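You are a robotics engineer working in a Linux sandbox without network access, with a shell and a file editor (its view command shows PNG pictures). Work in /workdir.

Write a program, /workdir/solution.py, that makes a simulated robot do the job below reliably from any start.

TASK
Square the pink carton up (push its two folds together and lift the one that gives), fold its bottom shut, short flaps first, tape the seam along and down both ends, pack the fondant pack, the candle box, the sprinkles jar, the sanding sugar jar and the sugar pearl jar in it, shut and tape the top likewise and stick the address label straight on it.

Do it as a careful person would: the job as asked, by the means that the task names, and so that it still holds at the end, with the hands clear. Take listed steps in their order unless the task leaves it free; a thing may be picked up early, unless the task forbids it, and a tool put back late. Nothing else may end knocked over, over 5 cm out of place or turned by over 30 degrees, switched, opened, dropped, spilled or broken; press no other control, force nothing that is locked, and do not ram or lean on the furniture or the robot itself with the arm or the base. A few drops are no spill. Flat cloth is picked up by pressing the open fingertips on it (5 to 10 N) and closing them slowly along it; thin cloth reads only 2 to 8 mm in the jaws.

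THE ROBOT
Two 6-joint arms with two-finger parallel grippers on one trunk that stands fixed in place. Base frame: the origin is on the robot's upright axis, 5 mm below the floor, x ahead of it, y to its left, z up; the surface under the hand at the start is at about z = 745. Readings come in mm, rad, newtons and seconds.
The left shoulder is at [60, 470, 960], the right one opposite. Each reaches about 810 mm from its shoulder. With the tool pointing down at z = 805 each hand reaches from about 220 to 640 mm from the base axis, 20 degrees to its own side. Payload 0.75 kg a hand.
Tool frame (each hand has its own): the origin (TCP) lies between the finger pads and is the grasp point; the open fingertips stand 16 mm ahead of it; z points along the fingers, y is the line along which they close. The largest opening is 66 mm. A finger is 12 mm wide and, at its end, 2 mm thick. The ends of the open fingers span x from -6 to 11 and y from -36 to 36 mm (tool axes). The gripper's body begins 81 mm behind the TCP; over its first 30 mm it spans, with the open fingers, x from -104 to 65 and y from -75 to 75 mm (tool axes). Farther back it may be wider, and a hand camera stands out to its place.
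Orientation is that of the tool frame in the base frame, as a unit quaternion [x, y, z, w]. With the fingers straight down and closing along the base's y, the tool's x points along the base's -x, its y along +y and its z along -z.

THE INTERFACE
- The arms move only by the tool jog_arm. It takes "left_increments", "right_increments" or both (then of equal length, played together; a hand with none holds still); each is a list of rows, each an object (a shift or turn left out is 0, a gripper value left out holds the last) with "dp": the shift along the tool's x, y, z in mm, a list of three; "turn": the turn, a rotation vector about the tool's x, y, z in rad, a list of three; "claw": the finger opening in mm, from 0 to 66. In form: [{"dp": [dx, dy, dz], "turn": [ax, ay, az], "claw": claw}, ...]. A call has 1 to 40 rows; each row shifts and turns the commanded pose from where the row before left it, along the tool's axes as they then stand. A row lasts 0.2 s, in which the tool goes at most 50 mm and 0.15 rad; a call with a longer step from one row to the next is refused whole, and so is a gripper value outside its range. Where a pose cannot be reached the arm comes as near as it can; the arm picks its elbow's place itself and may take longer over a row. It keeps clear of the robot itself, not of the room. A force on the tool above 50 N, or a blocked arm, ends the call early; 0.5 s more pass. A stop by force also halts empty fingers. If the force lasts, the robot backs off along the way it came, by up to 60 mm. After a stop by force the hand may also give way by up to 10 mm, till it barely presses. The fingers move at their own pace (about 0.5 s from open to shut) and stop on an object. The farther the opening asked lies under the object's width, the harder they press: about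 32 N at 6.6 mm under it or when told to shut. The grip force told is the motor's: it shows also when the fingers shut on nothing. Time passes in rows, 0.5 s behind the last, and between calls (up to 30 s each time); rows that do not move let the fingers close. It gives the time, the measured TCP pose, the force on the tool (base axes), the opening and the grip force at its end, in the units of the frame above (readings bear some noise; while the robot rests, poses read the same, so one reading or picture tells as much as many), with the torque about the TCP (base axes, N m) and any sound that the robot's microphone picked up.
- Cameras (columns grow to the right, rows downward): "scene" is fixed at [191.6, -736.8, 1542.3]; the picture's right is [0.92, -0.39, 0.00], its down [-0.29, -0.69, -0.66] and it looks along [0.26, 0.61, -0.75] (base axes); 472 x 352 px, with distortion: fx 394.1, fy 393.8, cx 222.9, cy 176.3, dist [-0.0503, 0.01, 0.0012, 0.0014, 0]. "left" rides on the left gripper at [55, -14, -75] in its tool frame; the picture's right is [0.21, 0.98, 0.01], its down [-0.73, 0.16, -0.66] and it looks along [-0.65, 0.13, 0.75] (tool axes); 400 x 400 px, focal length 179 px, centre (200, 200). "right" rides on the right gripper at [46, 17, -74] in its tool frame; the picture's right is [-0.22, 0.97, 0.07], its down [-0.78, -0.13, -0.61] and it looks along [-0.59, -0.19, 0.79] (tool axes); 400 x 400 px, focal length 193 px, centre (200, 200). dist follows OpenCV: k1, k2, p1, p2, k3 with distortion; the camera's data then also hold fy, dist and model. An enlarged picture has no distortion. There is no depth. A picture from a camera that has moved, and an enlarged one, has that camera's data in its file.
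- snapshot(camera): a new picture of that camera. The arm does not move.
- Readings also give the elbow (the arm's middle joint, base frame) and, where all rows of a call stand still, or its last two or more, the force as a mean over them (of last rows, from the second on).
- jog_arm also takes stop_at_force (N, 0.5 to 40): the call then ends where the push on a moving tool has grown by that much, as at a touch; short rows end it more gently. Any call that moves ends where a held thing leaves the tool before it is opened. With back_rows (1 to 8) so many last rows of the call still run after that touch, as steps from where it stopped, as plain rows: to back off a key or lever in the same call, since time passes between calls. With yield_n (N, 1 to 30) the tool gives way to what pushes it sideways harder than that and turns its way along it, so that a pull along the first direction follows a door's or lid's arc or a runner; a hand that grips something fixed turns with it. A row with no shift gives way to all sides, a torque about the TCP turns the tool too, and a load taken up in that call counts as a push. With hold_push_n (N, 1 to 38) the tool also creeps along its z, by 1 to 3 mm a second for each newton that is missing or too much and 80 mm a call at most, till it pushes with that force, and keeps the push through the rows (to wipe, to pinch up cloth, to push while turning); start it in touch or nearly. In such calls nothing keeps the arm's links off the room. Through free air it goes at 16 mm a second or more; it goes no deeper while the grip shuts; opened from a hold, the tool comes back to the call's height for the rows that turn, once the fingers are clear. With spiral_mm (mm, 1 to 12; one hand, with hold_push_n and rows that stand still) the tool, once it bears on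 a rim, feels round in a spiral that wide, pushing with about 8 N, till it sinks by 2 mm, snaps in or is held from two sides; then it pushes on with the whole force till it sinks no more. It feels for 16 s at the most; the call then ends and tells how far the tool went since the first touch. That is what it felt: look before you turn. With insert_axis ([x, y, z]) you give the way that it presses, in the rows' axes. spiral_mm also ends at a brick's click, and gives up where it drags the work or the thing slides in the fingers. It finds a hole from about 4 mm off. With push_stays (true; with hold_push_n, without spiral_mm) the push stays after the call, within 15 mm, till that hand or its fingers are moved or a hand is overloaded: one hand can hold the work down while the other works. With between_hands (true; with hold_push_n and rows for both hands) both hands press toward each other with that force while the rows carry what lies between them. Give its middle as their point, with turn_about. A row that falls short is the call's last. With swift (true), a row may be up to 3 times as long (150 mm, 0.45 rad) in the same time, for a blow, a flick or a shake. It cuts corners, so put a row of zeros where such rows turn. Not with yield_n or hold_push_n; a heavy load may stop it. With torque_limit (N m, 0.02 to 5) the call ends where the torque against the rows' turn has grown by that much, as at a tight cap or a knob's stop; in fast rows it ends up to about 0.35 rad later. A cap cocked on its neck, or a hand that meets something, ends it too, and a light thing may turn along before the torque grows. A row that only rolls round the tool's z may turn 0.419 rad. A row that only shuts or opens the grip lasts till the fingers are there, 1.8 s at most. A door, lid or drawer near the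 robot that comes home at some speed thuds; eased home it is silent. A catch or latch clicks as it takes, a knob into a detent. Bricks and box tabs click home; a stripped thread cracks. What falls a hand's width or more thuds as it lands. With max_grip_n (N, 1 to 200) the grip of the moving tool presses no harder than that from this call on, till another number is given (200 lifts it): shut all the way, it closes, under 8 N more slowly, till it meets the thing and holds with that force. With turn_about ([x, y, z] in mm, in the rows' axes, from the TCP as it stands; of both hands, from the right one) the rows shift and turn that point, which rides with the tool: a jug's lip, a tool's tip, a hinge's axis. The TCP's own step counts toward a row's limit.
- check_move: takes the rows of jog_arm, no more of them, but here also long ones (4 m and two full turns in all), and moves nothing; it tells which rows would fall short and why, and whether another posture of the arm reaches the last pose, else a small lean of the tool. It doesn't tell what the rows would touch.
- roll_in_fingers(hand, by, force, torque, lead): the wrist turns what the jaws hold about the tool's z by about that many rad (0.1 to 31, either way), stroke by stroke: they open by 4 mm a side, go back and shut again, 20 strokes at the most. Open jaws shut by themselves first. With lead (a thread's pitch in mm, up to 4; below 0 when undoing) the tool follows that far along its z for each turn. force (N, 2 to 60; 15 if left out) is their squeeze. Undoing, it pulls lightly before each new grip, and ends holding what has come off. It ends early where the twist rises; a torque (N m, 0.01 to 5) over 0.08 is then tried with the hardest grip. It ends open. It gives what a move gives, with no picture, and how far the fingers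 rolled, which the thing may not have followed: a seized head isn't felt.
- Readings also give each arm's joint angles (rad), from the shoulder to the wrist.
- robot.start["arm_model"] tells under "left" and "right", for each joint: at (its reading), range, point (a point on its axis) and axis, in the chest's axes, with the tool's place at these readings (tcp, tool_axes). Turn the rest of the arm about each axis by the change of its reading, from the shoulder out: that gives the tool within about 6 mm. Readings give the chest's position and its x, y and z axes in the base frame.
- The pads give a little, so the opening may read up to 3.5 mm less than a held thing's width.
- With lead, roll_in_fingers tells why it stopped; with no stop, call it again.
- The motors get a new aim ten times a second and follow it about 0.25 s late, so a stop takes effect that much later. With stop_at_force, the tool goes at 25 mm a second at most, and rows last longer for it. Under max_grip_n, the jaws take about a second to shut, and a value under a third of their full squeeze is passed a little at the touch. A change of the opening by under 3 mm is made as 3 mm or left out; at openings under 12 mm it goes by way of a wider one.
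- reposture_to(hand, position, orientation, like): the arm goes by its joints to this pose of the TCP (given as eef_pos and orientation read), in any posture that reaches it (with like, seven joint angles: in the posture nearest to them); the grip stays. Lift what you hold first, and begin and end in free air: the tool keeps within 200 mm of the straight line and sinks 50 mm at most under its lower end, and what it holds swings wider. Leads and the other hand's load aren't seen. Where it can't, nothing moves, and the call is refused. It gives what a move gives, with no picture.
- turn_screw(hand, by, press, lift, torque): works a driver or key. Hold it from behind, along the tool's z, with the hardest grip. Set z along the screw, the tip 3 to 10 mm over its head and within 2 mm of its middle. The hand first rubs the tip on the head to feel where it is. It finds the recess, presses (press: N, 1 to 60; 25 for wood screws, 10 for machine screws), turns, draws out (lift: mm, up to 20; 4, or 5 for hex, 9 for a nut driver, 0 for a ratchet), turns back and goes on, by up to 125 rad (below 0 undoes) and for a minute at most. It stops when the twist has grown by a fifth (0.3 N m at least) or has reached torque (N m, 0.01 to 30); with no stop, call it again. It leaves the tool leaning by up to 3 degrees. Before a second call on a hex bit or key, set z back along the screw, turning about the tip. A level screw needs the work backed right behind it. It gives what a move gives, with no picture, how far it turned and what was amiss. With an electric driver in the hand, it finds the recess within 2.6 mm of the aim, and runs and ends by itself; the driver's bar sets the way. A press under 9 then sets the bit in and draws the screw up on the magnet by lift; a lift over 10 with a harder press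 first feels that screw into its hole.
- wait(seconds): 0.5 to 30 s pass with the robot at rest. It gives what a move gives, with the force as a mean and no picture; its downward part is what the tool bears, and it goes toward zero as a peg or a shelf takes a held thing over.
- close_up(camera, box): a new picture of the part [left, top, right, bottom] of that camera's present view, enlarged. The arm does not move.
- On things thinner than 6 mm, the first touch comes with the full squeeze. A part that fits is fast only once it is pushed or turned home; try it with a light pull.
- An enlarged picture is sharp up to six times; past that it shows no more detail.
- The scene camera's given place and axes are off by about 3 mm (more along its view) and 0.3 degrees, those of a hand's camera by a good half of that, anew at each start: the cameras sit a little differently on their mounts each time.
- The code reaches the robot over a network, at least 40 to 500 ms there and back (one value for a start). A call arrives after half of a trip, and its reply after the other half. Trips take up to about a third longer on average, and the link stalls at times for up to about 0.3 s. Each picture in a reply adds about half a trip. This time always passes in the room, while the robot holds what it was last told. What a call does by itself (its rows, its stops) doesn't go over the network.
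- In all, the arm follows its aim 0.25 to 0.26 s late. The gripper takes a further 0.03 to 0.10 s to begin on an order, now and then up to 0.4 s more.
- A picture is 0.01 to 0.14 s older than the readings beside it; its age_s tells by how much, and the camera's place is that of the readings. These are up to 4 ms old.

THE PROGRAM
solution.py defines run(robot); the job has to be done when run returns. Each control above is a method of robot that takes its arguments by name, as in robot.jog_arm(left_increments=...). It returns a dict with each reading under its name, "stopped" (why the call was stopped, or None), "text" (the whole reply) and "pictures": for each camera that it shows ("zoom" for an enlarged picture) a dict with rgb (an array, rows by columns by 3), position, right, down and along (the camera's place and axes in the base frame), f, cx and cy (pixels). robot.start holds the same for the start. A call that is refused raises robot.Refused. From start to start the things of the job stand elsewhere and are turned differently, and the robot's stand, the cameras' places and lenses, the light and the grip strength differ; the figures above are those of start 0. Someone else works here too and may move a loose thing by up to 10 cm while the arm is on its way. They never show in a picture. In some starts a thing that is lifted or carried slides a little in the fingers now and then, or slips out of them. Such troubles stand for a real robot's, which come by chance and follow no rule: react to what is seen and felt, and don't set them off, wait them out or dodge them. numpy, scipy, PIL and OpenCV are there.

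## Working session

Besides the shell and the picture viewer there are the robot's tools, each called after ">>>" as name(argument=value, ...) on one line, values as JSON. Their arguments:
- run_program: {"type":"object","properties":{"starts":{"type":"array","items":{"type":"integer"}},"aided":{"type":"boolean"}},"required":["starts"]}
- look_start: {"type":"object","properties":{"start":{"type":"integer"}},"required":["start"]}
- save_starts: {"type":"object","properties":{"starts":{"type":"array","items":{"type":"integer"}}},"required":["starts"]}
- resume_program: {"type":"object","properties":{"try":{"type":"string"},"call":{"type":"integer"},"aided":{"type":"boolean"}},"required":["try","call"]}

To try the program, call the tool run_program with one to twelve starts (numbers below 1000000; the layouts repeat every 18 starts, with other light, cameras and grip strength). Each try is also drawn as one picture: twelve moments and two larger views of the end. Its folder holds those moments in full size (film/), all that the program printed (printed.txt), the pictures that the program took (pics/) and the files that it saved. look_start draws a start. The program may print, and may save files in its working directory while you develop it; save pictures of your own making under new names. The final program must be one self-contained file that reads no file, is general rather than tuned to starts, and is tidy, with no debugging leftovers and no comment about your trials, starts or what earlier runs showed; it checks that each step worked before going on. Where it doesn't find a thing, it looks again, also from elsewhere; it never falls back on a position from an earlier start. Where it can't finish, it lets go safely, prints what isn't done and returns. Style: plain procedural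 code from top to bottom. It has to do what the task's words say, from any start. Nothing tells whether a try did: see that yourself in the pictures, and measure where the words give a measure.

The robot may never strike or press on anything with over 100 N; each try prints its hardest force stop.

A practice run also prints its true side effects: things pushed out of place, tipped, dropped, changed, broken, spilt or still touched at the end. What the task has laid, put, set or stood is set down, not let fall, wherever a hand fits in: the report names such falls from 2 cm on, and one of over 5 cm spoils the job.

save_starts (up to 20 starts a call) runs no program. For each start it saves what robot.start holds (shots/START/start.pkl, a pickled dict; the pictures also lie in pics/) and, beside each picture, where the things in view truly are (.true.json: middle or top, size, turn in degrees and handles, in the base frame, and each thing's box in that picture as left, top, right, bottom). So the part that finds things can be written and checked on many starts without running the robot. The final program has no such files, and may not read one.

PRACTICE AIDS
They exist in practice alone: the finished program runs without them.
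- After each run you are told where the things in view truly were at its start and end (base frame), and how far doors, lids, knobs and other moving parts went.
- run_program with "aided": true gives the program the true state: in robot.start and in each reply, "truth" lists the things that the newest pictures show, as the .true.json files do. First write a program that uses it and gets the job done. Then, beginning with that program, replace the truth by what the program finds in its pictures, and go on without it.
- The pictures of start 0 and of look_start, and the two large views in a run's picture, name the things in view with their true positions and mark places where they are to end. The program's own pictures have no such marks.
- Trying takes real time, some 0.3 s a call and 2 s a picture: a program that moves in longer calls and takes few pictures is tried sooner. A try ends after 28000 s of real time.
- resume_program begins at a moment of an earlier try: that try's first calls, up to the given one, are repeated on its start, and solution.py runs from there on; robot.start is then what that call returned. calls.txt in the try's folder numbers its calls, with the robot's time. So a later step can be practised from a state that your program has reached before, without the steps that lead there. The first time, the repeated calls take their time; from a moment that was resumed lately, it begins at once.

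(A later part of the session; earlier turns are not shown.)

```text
truly, at the start (base frame, mm): fondant pack middle [335.0, 125.0, 762.0], turned 91.0 degrees; pink carton inside top [444.0, -167.0, 823.0], turned -100.0 degrees; candle box middle [331.0, 8.0, 757.0], turned -79.0 degrees; sprinkles jar middle [350.0, 213.0, 781.0], turned 161.0 degrees; sanding sugar jar middle [493.0, 210.0, 781.0], turned -149.0 degrees; sugar pearl jar middle [492.0, -29.0, 781.0], turned 38.0 degrees; address label middle [577.0, 89.0, 820.0], turned -91.0 degrees; pink carton back bottom flap middle [374.0, -307.0, 756.0], turned to 0.0 degrees (shut 90.0, open 0.0); pink carton front bottom flap middle [401.0, -159.0, 747.0], turned to 0.0 degrees (shut 90.0, open 0.0); pink carton left bottom flap middle [411.0, -125.0, 753.0], turned to 0.0 degrees (shut 90.0, open 0.0); pink carton right bottom flap middle [372.0, -342.0, 749.0], turned to -0.0 degrees (shut 90.0, open 0.0); pink carton back wall middle [462.0, -322.0, 756.0], turned to 178.0 degrees (shut 90.0, open 0.0); pink carton left wall middle [494.0, -140.0, 753.0], turned to 2.0 degrees (shut 90.0, open 0.0); pink carton right wall middle [456.0, -357.0, 749.0], turned to 2.0 degrees (shut 90.0, open 0.0); pink carton back top flap middle [549.0, -338.0, 756.0], turned to 0.0 degrees (shut 90.0, open 0.0); pink carton front top flap middle [576.0, -190.0, 747.0], turned to 0.0 degrees (shut 90.0, open 0.0)
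truly, at the end (base frame, mm): pink carton middle [400.0, -244.0, 797.0], turned 161.0 degrees; address label middle [435.0, -164.0, 850.0], turned -109.0 degrees; pink carton front top flap middle [413.0, -208.0, 848.0], turned to 90.2 degrees (shut 90.0, open 0.0); pink carton right top flap middle [356.0, -148.0, 844.0], turned to 90.0 degrees (shut 90.0, open 0.0); pink carton back top flap middle [438.0, -135.0, 848.0], turned to 90.3 degrees (shut 90.0, open 0.0); pink carton back wall middle [451.0, -99.0, 797.0], turned to 90.1 degrees (shut 90.0, open 0.0); pink carton right wall middle [320.0, -135.0, 797.0], turned to 89.9 degrees (shut 90.0, open 0.0); pink carton left top flap middle [495.0, -196.0, 844.0], turned to 90.0 degrees (shut 90.0, open 0.0); label feeder middle [603.0, 88.0, 782.0], turned -92.0 degrees; pink carton left wall middle [531.0, -209.0, 797.0], turned to 89.9 degrees (shut 90.0, open 0.0); pink carton back bottom flap middle [438.0, -135.0, 747.0], turned to 90.0 degrees (shut 90.0, open 0.0); blue tape gun middle [500.0, -590.0, 774.0], turned 43.0 degrees
truly, parts that move: pink carton back bottom flap turns from 90 (shut) to 0 (open) degrees: 0 at the start, -1.8 to 90.4 on the way, 90 at the end; pink carton front bottom flap turns from 90 (shut) to 0 (open) degrees: 0 at the start, -1.3 to 90.4 on the way, 90 at the end; pink carton left bottom flap turns from 90 (shut) to 0 (open) degrees: 0 at the start, -2.9 to 104.8 on the way, 89.7 at the end; pink carton right bottom flap turns from 90 (shut) to 0 (open) degrees: -0 at the start, -0 to 155.9 on the way, 89.7 at the end; pink carton back wall turns from 90 (shut) to 0 (open) degrees: 178 at the start, 45 to 178 on the way, 90.1 at the end; pink carton left wall turns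 from 90 (shut) to 0 (open) degrees: 2 at the start, 2 to 135 on the way, 89.9 at the end; pink carton right wall turns from 90 (shut) to 0 (open) degrees: 2 at the start, 2 to 135 on the way, 89.9 at the end; pink carton back top flap turns from 90 (shut) to 0 (open) degrees: 0 at the start, -113.9 to 90.3 on the way, 90.3 at the end
The carton is packed, taped and labelled.

start 163: the program ran to its end; ended at 1258 s after 691 calls; force stops 0; side effects: none; picture: runs/177_start163/film.png
truly, at the start (base frame, mm): pink carton middle [431.0, -185.0, 736.0], turned -88.0 degrees; fondant pack middle [353.0, 140.0, 750.0], turned -71.0 degrees; pink carton inside top [387.0, -186.0, 812.0], turned -88.0 degrees; candle box middle [511.0, 8.0, 747.0], turned 154.0 degrees; sprinkles jar middle [305.0, -38.0, 768.0], turned 50.0 degrees; sanding sugar jar middle [304.0, 281.0, 768.0], turned -28.0 degrees; sugar pearl jar middle [390.0, 57.0, 768.0], turned 79.0 degrees; address label middle [454.0, 171.0, 809.0], turned -67.0 degrees; label feeder middle [478.0, 181.0, 771.0], turned -67.0 degrees; pink carton left bottom flap middle [345.0, -153.0, 742.0], turned to 0.0 degrees (shut 90.0, open 0.0); pink carton front bottom flap middle [343.0, -188.0, 736.0], turned to 0.0 degrees (shut 90.0, open 0.0); pink carton left wall middle [430.0, -150.0, 742.0], turned to 2.0 degrees (shut 90.0, open 0.0); pink carton back bottom flap middle [348.0, -338.0, 745.0], turned to 0.0 degrees (shut 90.0, open 0.0); pink carton back wall middle [437.0, -335.0, 745.0], turned to 178.0 degrees (shut 90.0, open 0.0); pink carton left top flap middle [515.0, -146.0, 742.0], turned to 0.0 degrees (shut 90.0, open 0.0); pink carton front top flap middle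 [520.0, -181.0, 736.0], turned to 0.0 degrees (shut 90.0, open 0.0)
truly, at the end (base frame, mm): pink carton middle [398.0, -249.0, 786.0], turned 162.0 degrees; address label middle [427.0, -168.0, 839.0], turned -108.0 degrees; label feeder middle [478.0, 181.0, 771.0], turned -67.0 degrees; pink carton front top flap middle [410.0, -212.0, 837.0], turned to 90.2 degrees (shut 90.0, open 0.0); pink carton right top flap middle [351.0, -152.0, 833.0], turned to 90.0 degrees (shut 90.0, open 0.0); pink carton back top flap middle [433.0, -138.0, 837.0], turned to 90.3 degrees (shut 90.0, open 0.0); pink carton back wall middle [445.0, -102.0, 786.0], turned to 90.7 degrees (shut 90.0, open 0.0); pink carton right wall middle [315.0, -141.0, 786.0], turned to 89.3 degrees (shut 90.0, open 0.0); pink carton left top flap middle [491.0, -199.0, 833.0], turned to 90.0 degrees (shut 90.0, open 0.0); pink carton left wall middle [528.0, -210.0, 786.0], turned to 89.3 degrees (shut 90.0, open 0.0)
truly, parts that move: pink carton left bottom flap turns from 90 (shut) to 0 (open) degrees: 0 at the start, -0.3 to 105.3 on the way, 89.7 at the end; pink carton front bottom flap turns from 90 (shut) to 0 (open) degrees: 0 at the start, -1.4 to 90.4 on the way, 90 at the end; pink carton left wall turns from 90 (shut) to 0 (open) degrees: 2 at the start, 2 to 135 on the way, 89.3 at the end; pink carton back bottom flap turns from 90 (shut) to 0 (open) degrees: 0 at the start, 0 to 90.3 on the way, 90 at the end; pink carton back wall turns from 90 (shut) to 0 (open) degrees: 178 at the start, 45 to 178 on the way, 90.7 at the end; pink carton left top flap turns from 90 (shut) to 0 (open) degrees: 0 at the start, -95.4 to 107.6 on the way, 90 at the end; pink carton front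 top flap turns from 90 (shut) to 0 (open) degrees: 0 at the start, -102.2 to 90.3 on the way, 90.2 at the end; pink carton right bottom flap turns from 90 (shut) to 0 (open) degrees: -0 at the start, -0 to 158 on the way, 89.7 at the end
The carton is packed, taped and labelled.

start 164: the program ran to its end; ended at 1306 s after 673 calls; force stops 0; side effects: none; picture: runs/177_start164/film.png
truly, at the start (base frame, mm): pink carton middle [353.0, -135.0, 741.0], turned -96.0 degrees; fondant pack middle [385.0, 251.0, 756.0], turned -107.0 degrees; pink carton inside top [309.0, -130.0, 818.0], turned -96.0 degrees; candle box middle [335.0, 92.0, 752.0], turned -175.0 degrees; sprinkles jar middle [455.0, 344.0, 773.0], turned 17.0 degrees; sanding sugar jar middle [473.0, 227.0, 773.0], turned 97.0 degrees; sugar pearl jar middle [448.0, 120.0, 773.0], turned -7.0 degrees; address label middle [573.0, 160.0, 815.0], turned -107.0 degrees; pink carton left wall middle [357.0, -100.0, 748.0], turned to 2.0 degrees (shut 90.0, open 0.0); pink carton left bottom flap middle [272.0, -91.0, 748.0], turned to 0.0 degrees (shut 90.0, open 0.0); pink carton front bottom flap middle [265.0, -126.0, 741.0], turned to 0.0 degrees (shut 90.0, open 0.0); pink carton left top flap middle [441.0, -108.0, 748.0], turned to 0.0 degrees (shut 90.0, open 0.0); pink carton front top flap middle [442.0, -144.0, 741.0], turned to 0.0 degrees (shut 90.0, open 0.0); pink carton back wall middle [339.0, -284.0, 751.0], turned to 178.0 degrees (shut 90.0, open 0.0); pink carton back bottom flap middle [250.0, -275.0, 751.0], turned to 0.0 degrees (shut 90.0, open 0.0); pink carton back top flap middle [427.0, -293.0, 751.0], turned to 0.0 degrees (shut 90.0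, open 0.0)
truly, at the end (base frame, mm): pink carton middle [395.0, -239.0, 792.0], turned 165.0 degrees; address label middle [429.0, -153.0, 845.0], turned -104.0 degrees; pink carton front top flap middle [404.0, -202.0, 843.0], turned to 90.2 degrees (shut 90.0, open 0.0); pink carton right top flap middle [346.0, -148.0, 839.0], turned to 90.0 degrees (shut 90.0, open 0.0); pink carton back top flap middle [430.0, -129.0, 843.0], turned to 90.3 degrees (shut 90.0, open 0.0); pink carton back wall middle [440.0, -92.0, 792.0], turned to 87.6 degrees (shut 90.0, open 0.0); pink carton right wall middle [309.0, -137.0, 792.0], turned to 92.4 degrees (shut 90.0, open 0.0); pink carton left top flap middle [489.0, -183.0, 839.0], turned to 90.0 degrees (shut 90.0, open 0.0); label feeder middle [598.0, 152.0, 777.0], turned -107.0 degrees; blue tape gun middle [477.0, -525.0, 769.0], turned -39.0 degrees; pink carton left wall middle [526.0, -194.0, 792.0], turned to 92.4 degrees (shut 90.0, open 0.0)
truly, parts that move: pink carton left wall turns from 90 (shut) to 0 (open) degrees: 2 at the start, 2 to 135 on the way, 92.4 at the end; pink carton left bottom flap turns from 90 (shut) to 0 (open) degrees: 0 at the start, 0 to 106.3 on the way, 89.7 at the end; pink carton front bottom flap turns from 90 (shut) to 0 (open) degrees: 0 at the start, -0.5 to 90.3 on the way, 90 at the end; pink carton left top flap turns from 90 (shut) to 0 (open) degrees: 0 at the start, -94.2 to 107.8 on the way, 90 at the end; pink carton front top flap turns from 90 (shut) to 0 (open) degrees: 0 at the start, -100.2 to 90.3 on the way, 90.2 at the end; pink carton back wall turns from 90 (shut) to 0 (open) degrees: 178 at the start, 45 to 178 on the way, 87.6 at the end; pink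 carton back bottom flap turns from 90 (shut) to 0 (open) degrees: 0 at the start, -5.5 to 90.3 on the way, 90 at the end; pink carton back top flap turns from 90 (shut) to 0 (open) degrees: 0 at the start, -114.2 to 90.3 on the way, 90.3 at the end
The carton is packed, taped and labelled.
```

```bash
cd /workdir && diff solution.py tmp/sol177.py && echo same && python3 tmp/ends.py 177 && cp tmp/a.png tmp/ends177.png && python3 tmp/tails.py 177 && cp tmp/a.png tmp/tails177.png; cat tmp/ends.py; cat tmp/tails.py; ls
```

```text
same
import cv2,numpy as np,glob,sys
ims=[]
for d in sorted(glob.glob(f'/workdir/runs/{sys.argv[1]}_start*')):
    f=sorted(glob.glob(d+'/film/*'))[-1]; a=cv2.imread(f)[110:370,150:450]
    z=cv2.resize(cv2.imread((sorted(glob.glob(d+'/pics/*zoom.png')) or [f])[-1]),(260,260))
    im=np.hstack([a,z]); cv2.putText(im,d[-3:],(3,16),0,.6,(0,255,0),2); ims.append(im)
ims+=[ims[0]*0]*(-len(ims)%3)
cv2.imwrite('/workdir/tmp/a.png',np.vstack([np.hstack(ims[i:i+3]) for i in range(0,len(ims),3)]))
import cv2,numpy as np,glob,sys,json
rows=[]
for d in sorted(glob.glob(f'/workdir/runs/{sys.argv[1]}_start*')):
    fs=sorted(glob.glob(d+'/pics/*.png'),key=lambda f:int(f.split('/')[-1].split('_')[0])); k=[(int(f.split('/')[-1].split('_')[0]),f.split('_')[-1][0]) for f in fs]
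    ims=[]
    for i in range(60,len(k)-1):
        if k[i-1][1]=='s' and k[i][1]=='r' and k[i+1][1]=='r' and k[i+1][0]-k[i][0]<=4 and k[i][0]-k[i-1][0]<=4: ims+=[cv2.resize(cv2.imread(fs[j])[20:280,60:340],(215,200)) for j in (i,i+1)]
    n=len(ims); ims=(ims[:2]+ims[-2:] if n>=4 else ims+[np.zeros((200,215,3),np.uint8)]*(4-n))
    im=np.hstack(ims); cv2.putText(im,f'{d[-3:]} n{n//2}',(3,16),0,.6,(0,255,0),2); rows.append(im)
rows+=[rows[0]*0]*(len(rows)%2)
cv2.imwrite('/workdir/tmp/a.png',np.vstack([np.hstack(rows[i:i+2]) for i in range(0,len(rows),2)]))
__pycache__
all.sh
dry.py
dryall.sh
ed.py
lg.sh
lgs.sh
mk.sh
mont.py
ov.sh
pics
pk.sh
pp.py
rec.py
runs
sec.sh
shots
show.sh
solution.py
src
start0
strip.py
sum.sh
tl.sh
tmp
tn.sh
tools.py
tp.sh
vt.py
```

View /workdir/tmp/ends177.png

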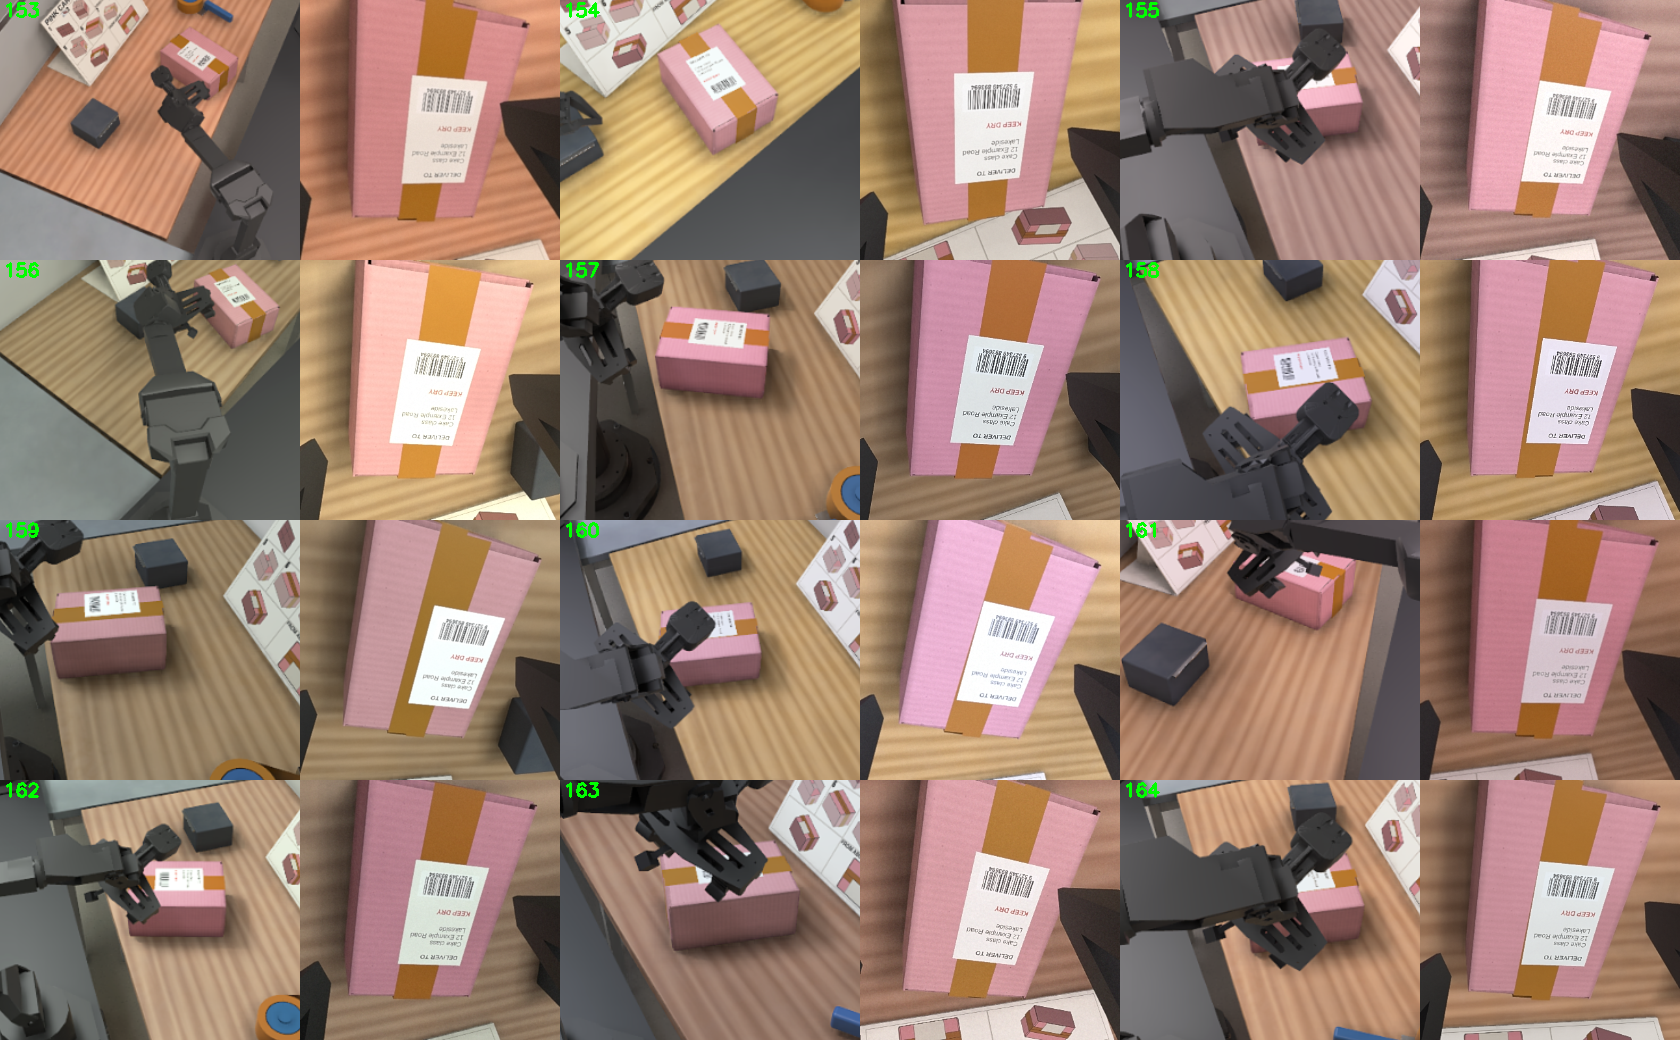

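View /workdir/tmp/tails177.png

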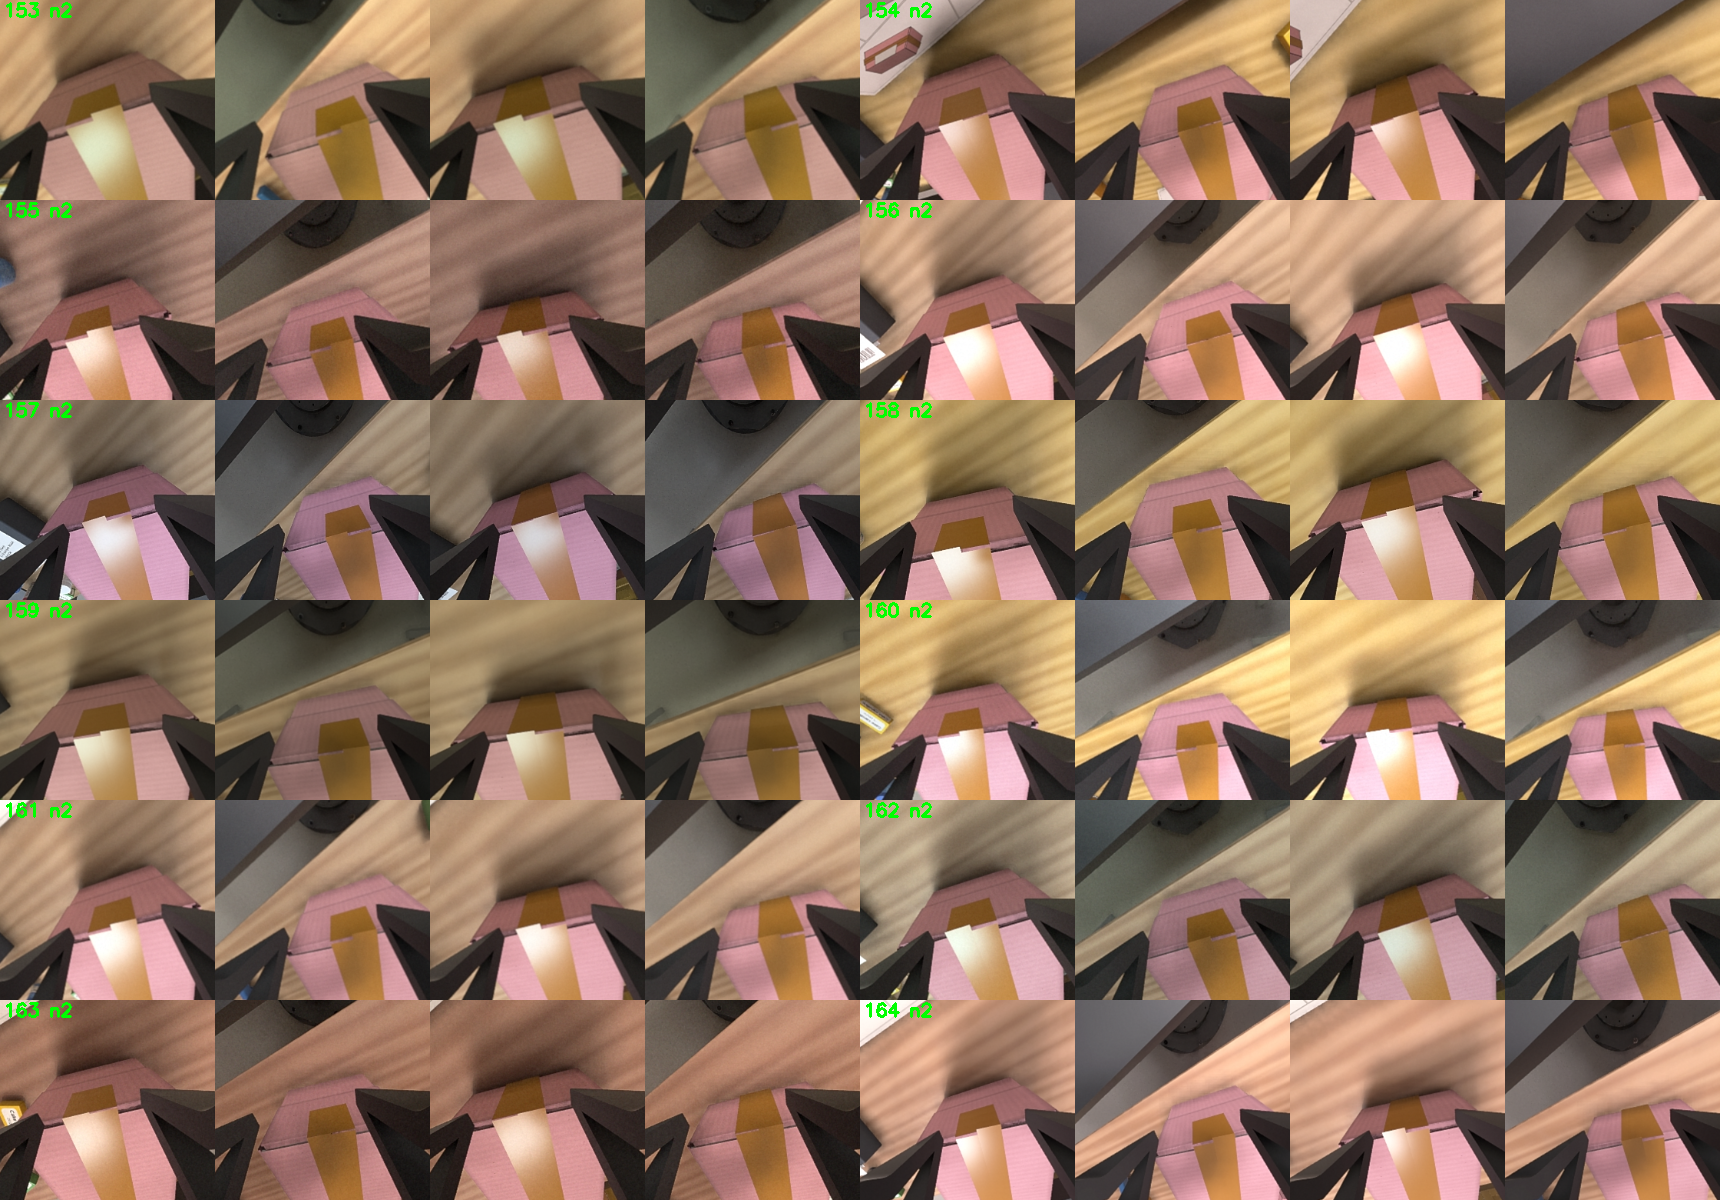

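```bash
cd /workdir && ls runs/177_start156; grep -n -i -E "stop|force" runs/177_start156/calls.txt | grep -v stop_at_force | head; head -5 runs/177_start156/calls.txt; cat runs/177_start156/printed.txt; cat tmp/pc.py
```

```text
calls.txt
film
film.png
pics
printed.txt
solution.py
1 0.8 s reposture_to
2 1.6 s reposture_to
3 1.7 s snapshot
4 1.8 s snapshot
5 1.9 s snapshot
The carton is packed, taped and labelled.
import sys,glob,os
d='/workdir/runs/'+sys.argv[1]; a,b=int(sys.argv[2]),int(sys.argv[3])
P=sorted(glob.glob(d+'/pics/*.png'),key=lambda f:int(os.path.basename(f).split('_')[0])); P=[p for p in P if not os.path.basename(p).startswith('000_')]
i=0; out=[]; t0=0
for l in open(d+'/calls.txt'):
    w=l.split(); n=int(w[0]); t=float(w[1]); s=f"{n}:{w[3][:3]}{t-t0:.1f}"; t0=t
    if w[3] in('snapshot','close_up'): s=f"{n}<{os.path.basename(P[i])[:-4]}>"; i+=1
    if a<=n<=b: out.append(s)
print(' '.join(out))
```

>>> run_program(starts=[165,166,167,168,169,170])

```text
start 165: the program ran to its end; ended at 1266 s after 676 calls; force stops 0; side effects: none; picture: runs/178_start165/film.png
truly, at the start (base frame, mm): pink carton middle [387.0, -174.0, 737.0], turned -60.0 degrees; fondant pack middle [299.0, 43.0, 752.0], turned 70.0 degrees; pink carton inside top [348.0, -196.0, 814.0], turned -60.0 degrees; candle box middle [336.0, 198.0, 748.0], turned -94.0 degrees; sprinkles jar middle [394.0, 181.0, 772.0], turned 176.0 degrees; sanding sugar jar middle [403.0, 18.0, 772.0], turned 20.0 degrees; sugar pearl jar middle [532.0, -29.0, 772.0], turned 3.0 degrees; address label middle [538.0, 110.0, 811.0], turned -71.0 degrees; pink carton back wall middle [462.0, -304.0, 747.0], turned to 178.0 degrees (shut 90.0, open 0.0); pink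 carton back bottom flap middle [385.0, -348.0, 747.0], turned to 0.0 degrees (shut 90.0, open 0.0); pink carton left wall middle [369.0, -143.0, 744.0], turned to 2.0 degrees (shut 90.0, open 0.0); pink carton front bottom flap middle [310.0, -218.0, 737.0], turned to 0.0 degrees (shut 90.0, open 0.0); pink carton back top flap middle [539.0, -259.0, 747.0], turned to 0.0 degrees (shut 90.0, open 0.0); pink carton left bottom flap middle [296.0, -186.0, 744.0], turned to 0.0 degrees (shut 90.0, open 0.0); pink carton front top flap middle [464.0, -129.0, 737.0], turned to 0.0 degrees (shut 90.0, open 0.0); pink carton left top flap middle [443.0, -101.0, 744.0], turned to 0.0 degrees (shut 90.0, open 0.0)
truly, at the end (base frame, mm): pink carton middle [405.0, -223.0, 788.0], turned 171.0 degrees; address label middle [422.0, -148.0, 841.0], turned -101.0 degrees; pink carton front top flap middle [411.0, -185.0, 839.0], turned to 90.3 degrees (shut 90.0, open 0.0); pink carton back top flap middle [429.0, -110.0, 839.0], turned to 90.3 degrees (shut 90.0, open 0.0); pink carton back wall middle [435.0, -72.0, 788.0], turned to 87.7 degrees (shut 90.0, open 0.0); pink carton right top flap middle [347.0, -137.0, 835.0], turned to 90.0 degrees (shut 90.0, open 0.0); label feeder middle [562.0, 119.0, 773.0], turned -71.0 degrees; pink carton right wall middle [310.0, -129.0, 788.0], turned to 92.3 degrees (shut 90.0, open 0.0); pink carton left top flap middle [493.0, -158.0, 835.0], turned to 90.0 degrees (shut 90.0, open 0.0); blue tape gun middle [496.0, -592.0, 765.0], turned 50.0 degrees; pink carton left wall middle [531.0, -165.0, 788.0], turned to 92.3 degrees (shut 90.0, open 0.0)
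truly, parts that move: pink carton back wall turns from 90 (shut) to 0 (open) degrees: 178 at the start, 45 to 178 on the way, 87.7 at the end; pink carton back bottom flap turns from 90 (shut) to 0 (open) degrees: 0 at the start, -2.9 to 90.3 on the way, 90 at the end; pink carton left wall turns from 90 (shut) to 0 (open) degrees: 2 at the start, 2 to 135 on the way, 92.3 at the end; pink carton front bottom flap turns from 90 (shut) to 0 (open) degrees: 0 at the start, 0 to 90.3 on the way, 90 at the end; pink carton back top flap turns from 90 (shut) to 0 (open) degrees: 0 at the start, -105.6 to 90.3 on the way, 90.3 at the end; pink carton left bottom flap turns from 90 (shut) to 0 (open) degrees: 0 at the start, -0.9 to 105.1 on the way, 89.7 at the end; pink carton front top flap turns from 90 (shut) to 0 (open) degrees: 0 at the start, -102.2 to 90.3 on the way, 90.3 at the end; pink carton left top flap turns from 90 (shut) to 0 (open) degrees: 0 at the start, -92.6 to 104 on the way, 90 at the end
The carton is packed, taped and labelled.

start 166: the program ran to its end; ended at 1163 s after 672 calls; force stops 0; side effects: none; picture: runs/178_start166/film.png
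truly, at the start (base frame, mm): pink carton middle [414.0, -182.0, 746.0], turned -79.0 degrees; fondant pack middle [299.0, 8.0, 760.0], turned -133.0 degrees; pink carton inside top [370.0, -191.0, 822.0], turned -79.0 degrees; candle box middle [408.0, 293.0, 756.0], turned 60.0 degrees; sprinkles jar middle [382.0, 165.0, 778.0], turned 32.0 degrees; sanding sugar jar middle [376.0, 80.0, 778.0], turned 94.0 degrees; sugar pearl jar middle [280.0, 188.0, 778.0], turned -14.0 degrees; address label middle [525.0, 90.0, 819.0], turned -105.0 degrees; label feeder middle [551.0, 83.0, 781.0], turned -105.0 degrees; pink carton left bottom flap middle [324.0, -164.0, 752.0], turned to 0.0 degrees (shut 90.0, open 0.0); pink carton front bottom flap middle [327.0, -199.0, 746.0], turned to 0.0 degrees (shut 90.0, open 0.0); pink carton left wall middle [407.0, -148.0, 752.0], turned to 2.0 degrees (shut 90.0, open 0.0); pink carton back bottom flap middle [356.0, -346.0, 755.0], turned to 0.0 degrees (shut 90.0, open 0.0); pink carton left top flap middle [490.0, -131.0, 752.0], turned to 0.0 degrees (shut 90.0, open 0.0); pink carton back wall middle [443.0, -329.0, 755.0], turned to 178.0 degrees (shut 90.0, open 0.0); pink carton front top flap middle [501.0, -165.0, 746.0], turned to 0.0 degrees (shut 90.0, open 0.0)
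truly, at the end (base frame, mm): pink carton middle [392.0, -237.0, 796.0], turned 165.0 degrees; address label middle [416.0, -155.0, 849.0], turned -104.0 degrees; pink carton front top flap middle [401.0, -200.0, 847.0], turned to 90.3 degrees (shut 90.0, open 0.0); pink carton right top flap middle [342.0, -147.0, 843.0], turned to 90.0 degrees (shut 90.0, open 0.0); pink carton back top flap middle [427.0, -127.0, 847.0], turned to 90.3 degrees (shut 90.0, open 0.0); pink carton back wall middle [436.0, -90.0, 796.0], turned to 87.7 degrees (shut 90.0, open 0.0); label feeder middle [551.0, 83.0, 781.0], turned -105.0 degrees; pink carton right wall middle [306.0, -135.0, 796.0], turned to 92.3 degrees (shut 90.0, open 0.0); pink carton left top flap middle [486.0, -181.0, 843.0], turned to 90.0 degrees (shut 90.0, open 0.0); blue tape gun middle [482.0, -513.0, 773.0], turned 33.0 degrees; pink carton left wall middle [522.0, -192.0, 796.0], turned to 92.3 degrees (shut 90.0, open 0.0)
truly, parts that move: pink carton left bottom flap turns from 90 (shut) to 0 (open) degrees: 0 at the start, -0.5 to 104.8 on the way, 89.7 at the end; pink carton front bottom flap turns from 90 (shut) to 0 (open) degrees: 0 at the start, -0.8 to 90.3 on the way, 90 at the end; pink carton left wall turns from 90 (shut) to 0 (open) degrees: 2 at the start, 2 to 135 on the way, 92.3 at the end; pink carton back bottom flap turns from 90 (shut) to 0 (open) degrees: 0 at the start, -0.7 to 90.4 on the way, 90 at the end; pink carton left top flap turns from 90 (shut) to 0 (open) degrees: 0 at the start, -92.8 to 107.6 on the way, 90 at the end; pink carton back wall turns from 90 (shut) to 0 (open) degrees: 178 at the start, 45 to 178 on the way, 87.7 at the end; pink carton front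 top flap turns from 90 (shut) to 0 (open) degrees: 0 at the start, -100 to 90.3 on the way, 90.3 at the end; pink carton right bottom flap turns from 90 (shut) to 0 (open) degrees: -0 at the start, -0 to 155.5 on the way, 89.7 at the end
The carton is packed, taped and labelled.

start 167: the program ran to its end; ended at 255 s after 137 calls; force stops 0; side effects: none; picture: runs/178_start167/film.png
truly, at the start (base frame, mm): fondant pack middle [351.0, 80.0, 756.0], turned 67.0 degrees; pink carton inside top [488.0, -233.0, 820.0], turned -129.0 degrees; candle box middle [327.0, -70.0, 753.0], turned -95.0 degrees; sprinkles jar middle [473.0, -67.0, 778.0], turned -144.0 degrees; sanding sugar jar middle [361.0, 177.0, 778.0], turned -167.0 degrees; sugar pearl jar middle [435.0, 39.0, 778.0], turned 125.0 degrees; address label middle [580.0, -49.0, 817.0], turned -101.0 degrees; label feeder middle [606.0, -54.0, 779.0], turned -101.0 degrees; pink carton left bottom flap middle [479.0, -180.0, 750.0], turned to 0.0 degrees (shut 90.0, open 0.0); pink carton front bottom flap middle [454.0, -205.0, 743.0], turned to 0.0 degrees (shut 90.0, open 0.0); pink carton back bottom flap middle [359.0, -322.0, 752.0], turned to 0.0 degrees (shut 90.0, open 0.0); pink carton right bottom flap middle [340.0, -352.0, 746.0], turned to -0.0 degrees (shut 90.0, open 0.0); pink carton back wall middle [428.0, -378.0, 752.0], turned to 178.0 degrees (shut 90.0, open 0.0); pink carton left wall middle [545.0, -234.0, 750.0], turned to 2.0 degrees (shut 90.0, open 0.0); pink carton right wall middle [406.0, -405.0, 746.0], turned to 2.0 degrees (shut 90.0, open 0.0); pink carton back top flap middle [498.0, -434.0, 752.0], turned to 0.0 degrees (shut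 90.0, open 0.0)
truly, at the end (base frame, mm): pink carton middle [376.0, -246.0, 743.0], turned -91.0 degrees; fondant pack middle [351.0, 80.0, 756.0], turned 67.0 degrees; pink carton inside top [332.0, -245.0, 820.0], turned -91.0 degrees; candle box middle [564.0, 126.0, 753.0], turned -56.0 degrees; sprinkles jar middle [467.0, 71.0, 778.0], turned -130.0 degrees; sanding sugar jar middle [361.0, 177.0, 778.0], turned -167.0 degrees; sugar pearl jar middle [446.0, 170.0, 778.0], turned 142.0 degrees; address label middle [580.0, -49.0, 817.0], turned -101.0 degrees; pink carton back bottom flap middle [285.0, -394.0, 752.0], turned to 0.0 degrees (shut 90.0, open 0.0); pink carton right bottom flap middle [288.0, -429.0, 746.0], turned to 0.0 degrees (shut 90.0, open 0.0); pink carton back wall middle [373.0, -396.0, 752.0], turned to 178.0 degrees (shut 90.0, open 0.0); pink carton right wall middle [373.0, -431.0, 746.0], turned to 2.0 degrees (shut 90.0, open 0.0); pink carton front bottom flap middle [287.0, -244.0, 743.0], turned to 0.0 degrees (shut 90.0, open 0.0); pink carton left bottom flap middle [292.0, -209.0, 750.0], turned to 0.0 degrees (shut 90.0, open 0.0); pink carton back top flap middle [462.0, -397.0, 752.0], turned to 0.0 degrees (shut 90.0, open 0.0); pink carton left wall middle [377.0, -211.0, 750.0], turned to 2.0 degrees (shut 90.0, open 0.0)
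truly, parts that move: pink carton left bottom flap turns from 90 (shut) to 0 (open) degrees: 0 at the start, 0 to 0 on the way, 0 at the end; pink carton front bottom flap turns from 90 (shut) to 0 (open) degrees: 0 at the start, 0 to 0 on the way, 0 at the end; pink carton back bottom flap turns from 90 (shut) to 0 (open) degrees: 0 at the start, 0 to 0 on the way, 0 at the end; pink carton right bottom flap turns from 90 (shut) to 0 (open) degrees: -0 at the start, -0 to -0 on the way, 0 at the end; pink carton back wall turns from 90 (shut) to 0 (open) degrees: 178 at the start, 178 to 178 on the way, 178 at the end; pink carton left wall turns from 90 (shut) to 0 (open) degrees: 2 at the start, 2 to 2 on the way, 2 at the end; pink carton right wall turns from 90 (shut) to 0 (open) degrees: 2 at the start, 2 to 2 on the way, 2 at the end; pink carton back top flap turns from 90 (shut) to 0 (open) degrees: 0 at the start, 0 to 0 on the way, 0 at the end
Stopped: a hand was out of reach. Not done: squaring the carton up, standing it on end, folding its bottom, taping its bottom, turning it over, opening its top, packing the goods, folding its top, taping its top, sticking the label on.

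start 168: the program ran to its end; ended at 1058 s after 624 calls; force stops 0; side effects: none; picture: runs/178_start168/film.png
truly, at the start (base frame, mm): pink carton middle [432.0, -75.0, 740.0], turned -91.0 degrees; fondant pack middle [306.0, 216.0, 754.0], turned 5.0 degrees; pink carton inside top [387.0, -74.0, 817.0], turned -91.0 degrees; candle box middle [445.0, 245.0, 751.0], turned 86.0 degrees; sprinkles jar middle [333.0, 128.0, 772.0], turned -109.0 degrees; sanding sugar jar middle [458.0, 92.0, 772.0], turned 113.0 degrees; sugar pearl jar middle [368.0, 320.0, 772.0], turned 46.0 degrees; address label middle [582.0, 206.0, 813.0], turned -80.0 degrees; pink carton left bottom flap middle [348.0, -38.0, 747.0], turned to 0.0 degrees (shut 90.0, open 0.0); pink carton front bottom flap middle [343.0, -73.0, 740.0], turned to 0.0 degrees (shut 90.0, open 0.0); pink carton back bottom flap middle [339.0, -223.0, 749.0], turned to 0.0 degrees (shut 90.0, open 0.0); pink carton left wall middle [433.0, -40.0, 747.0], turned to 2.0 degrees (shut 90.0, open 0.0); pink carton right bottom flap middle [342.0, -258.0, 743.0], turned to -0.0 degrees (shut 90.0, open 0.0); pink carton back wall middle [428.0, -225.0, 749.0], turned to 178.0 degrees (shut 90.0, open 0.0); pink carton right wall middle [427.0, -261.0, 743.0], turned to 2.0 degrees (shut 90.0, open 0.0); label feeder middle [608.0, 210.0, 776.0], turned -80.0 degrees
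truly, at the end (base frame, mm): pink carton middle [392.0, -239.0, 791.0], turned 164.0 degrees; address label middle [428.0, -156.0, 843.0], turned -105.0 degrees; pink carton front top flap middle [402.0, -203.0, 841.0], turned to 90.2 degrees (shut 90.0, open 0.0); pink carton right top flap middle [344.0, -147.0, 837.0], turned to 90.0 degrees (shut 90.0, open 0.0); pink carton back top flap middle [428.0, -130.0, 841.0], turned to 90.3 degrees (shut 90.0, open 0.0); pink carton back wall middle [438.0, -93.0, 791.0], turned to 88.3 degrees (shut 90.0, open 0.0); pink carton right wall middle [307.0, -136.0, 791.0], turned to 91.7 degrees (shut 90.0, open 0.0); pink carton left top flap middle [486.0, -185.0, 837.0], turned to 90.0 degrees (shut 90.0, open 0.0); label feeder middle [608.0, 210.0, 776.0], turned -80.0 degrees; pink carton left wall middle [523.0, -196.0, 791.0], turned to 91.7 degrees (shut 90.0, open 0.0); blue tape gun middle [591.0, -432.0, 767.0], turned 26.0 degrees
truly, parts that move: pink carton left bottom flap turns from 90 (shut) to 0 (open) degrees: 0 at the start, -0.3 to 104.6 on the way, 89.7 at the end; pink carton front bottom flap turns from 90 (shut) to 0 (open) degrees: 0 at the start, -1.5 to 90.3 on the way, 90 at the end; pink carton back bottom flap turns from 90 (shut) to 0 (open) degrees: 0 at the start, -0.6 to 90.3 on the way, 90 at the end; pink carton left wall turns from 90 (shut) to 0 (open) degrees: 2 at the start, 2 to 135 on the way, 91.7 at the end; pink carton right bottom flap turns from 90 (shut) to 0 (open) degrees: -0 at the start, -0 to 155.9 on the way, 89.7 at the end; pink carton back wall turns from 90 (shut) to 0 (open) degrees: 178 at the start, 45 to 178 on the way, 88.3 at the end; pink carton right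 wall turns from 90 (shut) to 0 (open) degrees: 2 at the start, 2 to 91.8 on the way, 91.7 at the end; pink carton back top flap turns from 90 (shut) to 0 (open) degrees: 0 at the start, -109.7 to 90.3 on the way, 90.3 at the end
The carton is packed, taped and labelled.

start 169: the program ran to its end; ended at 1239 s after 643 calls; force stops 0; side effects: none; picture: runs/178_start169/film.png
truly, at the start (base frame, mm): pink carton middle [411.0, -173.0, 744.0], turned -92.0 degrees; fondant pack middle [413.0, 122.0, 758.0], turned -153.0 degrees; pink carton inside top [367.0, -172.0, 820.0], turned -92.0 degrees; candle box middle [309.0, 222.0, 754.0], turned 11.0 degrees; sprinkles jar middle [503.0, 12.0, 779.0], turned -62.0 degrees; sanding sugar jar middle [394.0, 273.0, 779.0], turned 174.0 degrees; sugar pearl jar middle [382.0, 28.0, 779.0], turned -52.0 degrees; address label middle [533.0, 121.0, 817.0], turned -92.0 degrees; pink carton left bottom flap middle [327.0, -135.0, 750.0], turned to 0.0 degrees (shut 90.0, open 0.0); pink carton front bottom flap middle [322.0, -170.0, 744.0], turned to 0.0 degrees (shut 90.0, open 0.0); pink carton left wall middle [412.0, -138.0, 750.0], turned to 2.0 degrees (shut 90.0, open 0.0); pink carton back bottom flap middle [317.0, -320.0, 753.0], turned to 0.0 degrees (shut 90.0, open 0.0); pink carton left top flap middle [497.0, -141.0, 750.0], turned to 0.0 degrees (shut 90.0, open 0.0); label feeder middle [559.0, 120.0, 779.0], turned -92.0 degrees; pink carton front top flap middle [500.0, -177.0, 744.0], turned to 0.0 degrees (shut 90.0, open 0.0); pink carton back wall middle [406.0, -323.0, 753.0], turned to 178.0 degrees (shut 90.0, open 0.0)
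truly, at the end (base frame, mm): pink carton middle [394.0, -241.0, 794.0], turned 165.0 degrees; address label middle [427.0, -157.0, 847.0], turned -104.0 degrees; pink carton front top flap middle [404.0, -205.0, 845.0], turned to 90.2 degrees (shut 90.0, open 0.0); pink carton right top flap middle [345.0, -150.0, 841.0], turned to 90.0 degrees (shut 90.0, open 0.0); pink carton back top flap middle [430.0, -132.0, 845.0], turned to 90.3 degrees (shut 90.0, open 0.0); pink carton back wall middle [440.0, -95.0, 794.0], turned to 87.7 degrees (shut 90.0, open 0.0); label feeder middle [559.0, 120.0, 779.0], turned -92.0 degrees; pink carton right wall middle [309.0, -139.0, 794.0], turned to 92.3 degrees (shut 90.0, open 0.0); pink carton left top flap middle [488.0, -186.0, 841.0], turned to 90.0 degrees (shut 90.0, open 0.0); blue tape gun middle [420.0, -569.0, 771.0], turned -10.0 degrees; pink carton left wall middle [525.0, -197.0, 794.0], turned to 92.3 degrees (shut 90.0, open 0.0)
truly, parts that move: pink carton left bottom flap turns from 90 (shut) to 0 (open) degrees: 0 at the start, -0.2 to 106 on the way, 89.7 at the end; pink carton front bottom flap turns from 90 (shut) to 0 (open) degrees: 0 at the start, -1.4 to 90.3 on the way, 90 at the end; pink carton left wall turns from 90 (shut) to 0 (open) degrees: 2 at the start, 2 to 135 on the way, 92.3 at the end; pink carton back bottom flap turns from 90 (shut) to 0 (open) degrees: 0 at the start, -3.6 to 90.3 on the way, 90 at the end; pink carton left top flap turns from 90 (shut) to 0 (open) degrees: 0 at the start, -94.3 to 102.2 on the way, 90 at the end; pink carton front top flap turns from 90 (shut) to 0 (open) degrees: 0 at the start, -100.3 to 90.3 on the way, 90.2 at the end; pink carton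 back wall turns from 90 (shut) to 0 (open) degrees: 178 at the start, 45 to 178 on the way, 87.7 at the end; pink carton back top flap turns from 90 (shut) to 0 (open) degrees: 0 at the start, -110.7 to 90.3 on the way, 90.3 at the end
The carton is packed, taped and labelled.

start 170: the program ran to its end; ended at 1269 s after 679 calls; force stops 0; side effects: none; picture: runs/178_start170/film.png
truly, at the start (base frame, mm): fondant pack middle [339.0, -40.0, 760.0], turned -94.0 degrees; pink carton inside top [484.0, -271.0, 821.0], turned -98.0 degrees; candle box middle [327.0, 94.0, 755.0], turned 73.0 degrees; sprinkles jar middle [426.0, 39.0, 780.0], turned 176.0 degrees; sanding sugar jar middle [406.0, -61.0, 780.0], turned -87.0 degrees; sugar pearl jar middle [475.0, 134.0, 780.0], turned 33.0 degrees; address label middle [574.0, -16.0, 818.0], turned -116.0 degrees; label feeder middle [597.0, -27.0, 780.0], turned -116.0 degrees; pink carton left bottom flap middle [448.0, -231.0, 751.0], turned to 0.0 degrees (shut 90.0, open 0.0); pink carton front bottom flap middle [440.0, -265.0, 745.0], turned to 0.0 degrees (shut 90.0, open 0.0); pink carton back bottom flap middle [419.0, -413.0, 754.0], turned to 0.0 degrees (shut 90.0, open 0.0); pink carton left wall middle [533.0, -242.0, 751.0], turned to 2.0 degrees (shut 90.0, open 0.0); pink carton back wall middle [507.0, -426.0, 754.0], turned to 178.0 degrees (shut 90.0, open 0.0); pink carton left top flap middle [617.0, -254.0, 751.0], turned to 0.0 degrees (shut 90.0, open 0.0); pink carton front top flap middle [616.0, -289.0, 745.0], turned to 0.0 degrees (shut 90.0, open 0.0); pink carton back top flap middle [595.0, -438.0, 754.0], turned to 0.0 degrees (shut 90.0,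 open 0.0)
truly, at the end (base frame, mm): pink carton middle [395.0, -239.0, 795.0], turned 166.0 degrees; address label middle [432.0, -145.0, 848.0], turned -103.0 degrees; pink carton front top flap middle [404.0, -202.0, 846.0], turned to 90.2 degrees (shut 90.0, open 0.0); pink carton right top flap middle [344.0, -149.0, 842.0], turned to 90.0 degrees (shut 90.0, open 0.0); pink carton back top flap middle [428.0, -128.0, 846.0], turned to 90.3 degrees (shut 90.0, open 0.0); pink carton back wall middle [438.0, -91.0, 795.0], turned to 87.8 degrees (shut 90.0, open 0.0); pink carton right wall middle [308.0, -138.0, 795.0], turned to 92.2 degrees (shut 90.0, open 0.0); pink carton left top flap middle [488.0, -181.0, 842.0], turned to 90.0 degrees (shut 90.0, open 0.0); label feeder middle [597.0, -27.0, 780.0], turned -116.0 degrees; pink carton left wall middle [525.0, -192.0, 795.0], turned to 92.2 degrees (shut 90.0, open 0.0)
truly, parts that move: pink carton left bottom flap turns from 90 (shut) to 0 (open) degrees: 0 at the start, -0.5 to 105.1 on the way, 89.7 at the end; pink carton front bottom flap turns from 90 (shut) to 0 (open) degrees: 0 at the start, -1.5 to 90.3 on the way, 90 at the end; pink carton back bottom flap turns from 90 (shut) to 0 (open) degrees: 0 at the start, -1.2 to 90.4 on the way, 90 at the end; pink carton left wall turns from 90 (shut) to 0 (open) degrees: 2 at the start, 2 to 135 on the way, 92.2 at the end; pink carton back wall turns from 90 (shut) to 0 (open) degrees: 178 at the start, 45 to 178 on the way, 87.8 at the end; pink carton left top flap turns from 90 (shut) to 0 (open) degrees: 0 at the start, -95 to 103.3 on the way, 90 at the end; pink carton front top flap turns from 90 (shut) to 0 (open) degrees: 0 at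 the start, -102.3 to 90.3 on the way, 90.2 at the end; pink carton back top flap turns from 90 (shut) to 0 (open) degrees: 0 at the start, -109.4 to 90.3 on the way, 90.3 at the end
The carton is packed, taped and labelled.
```

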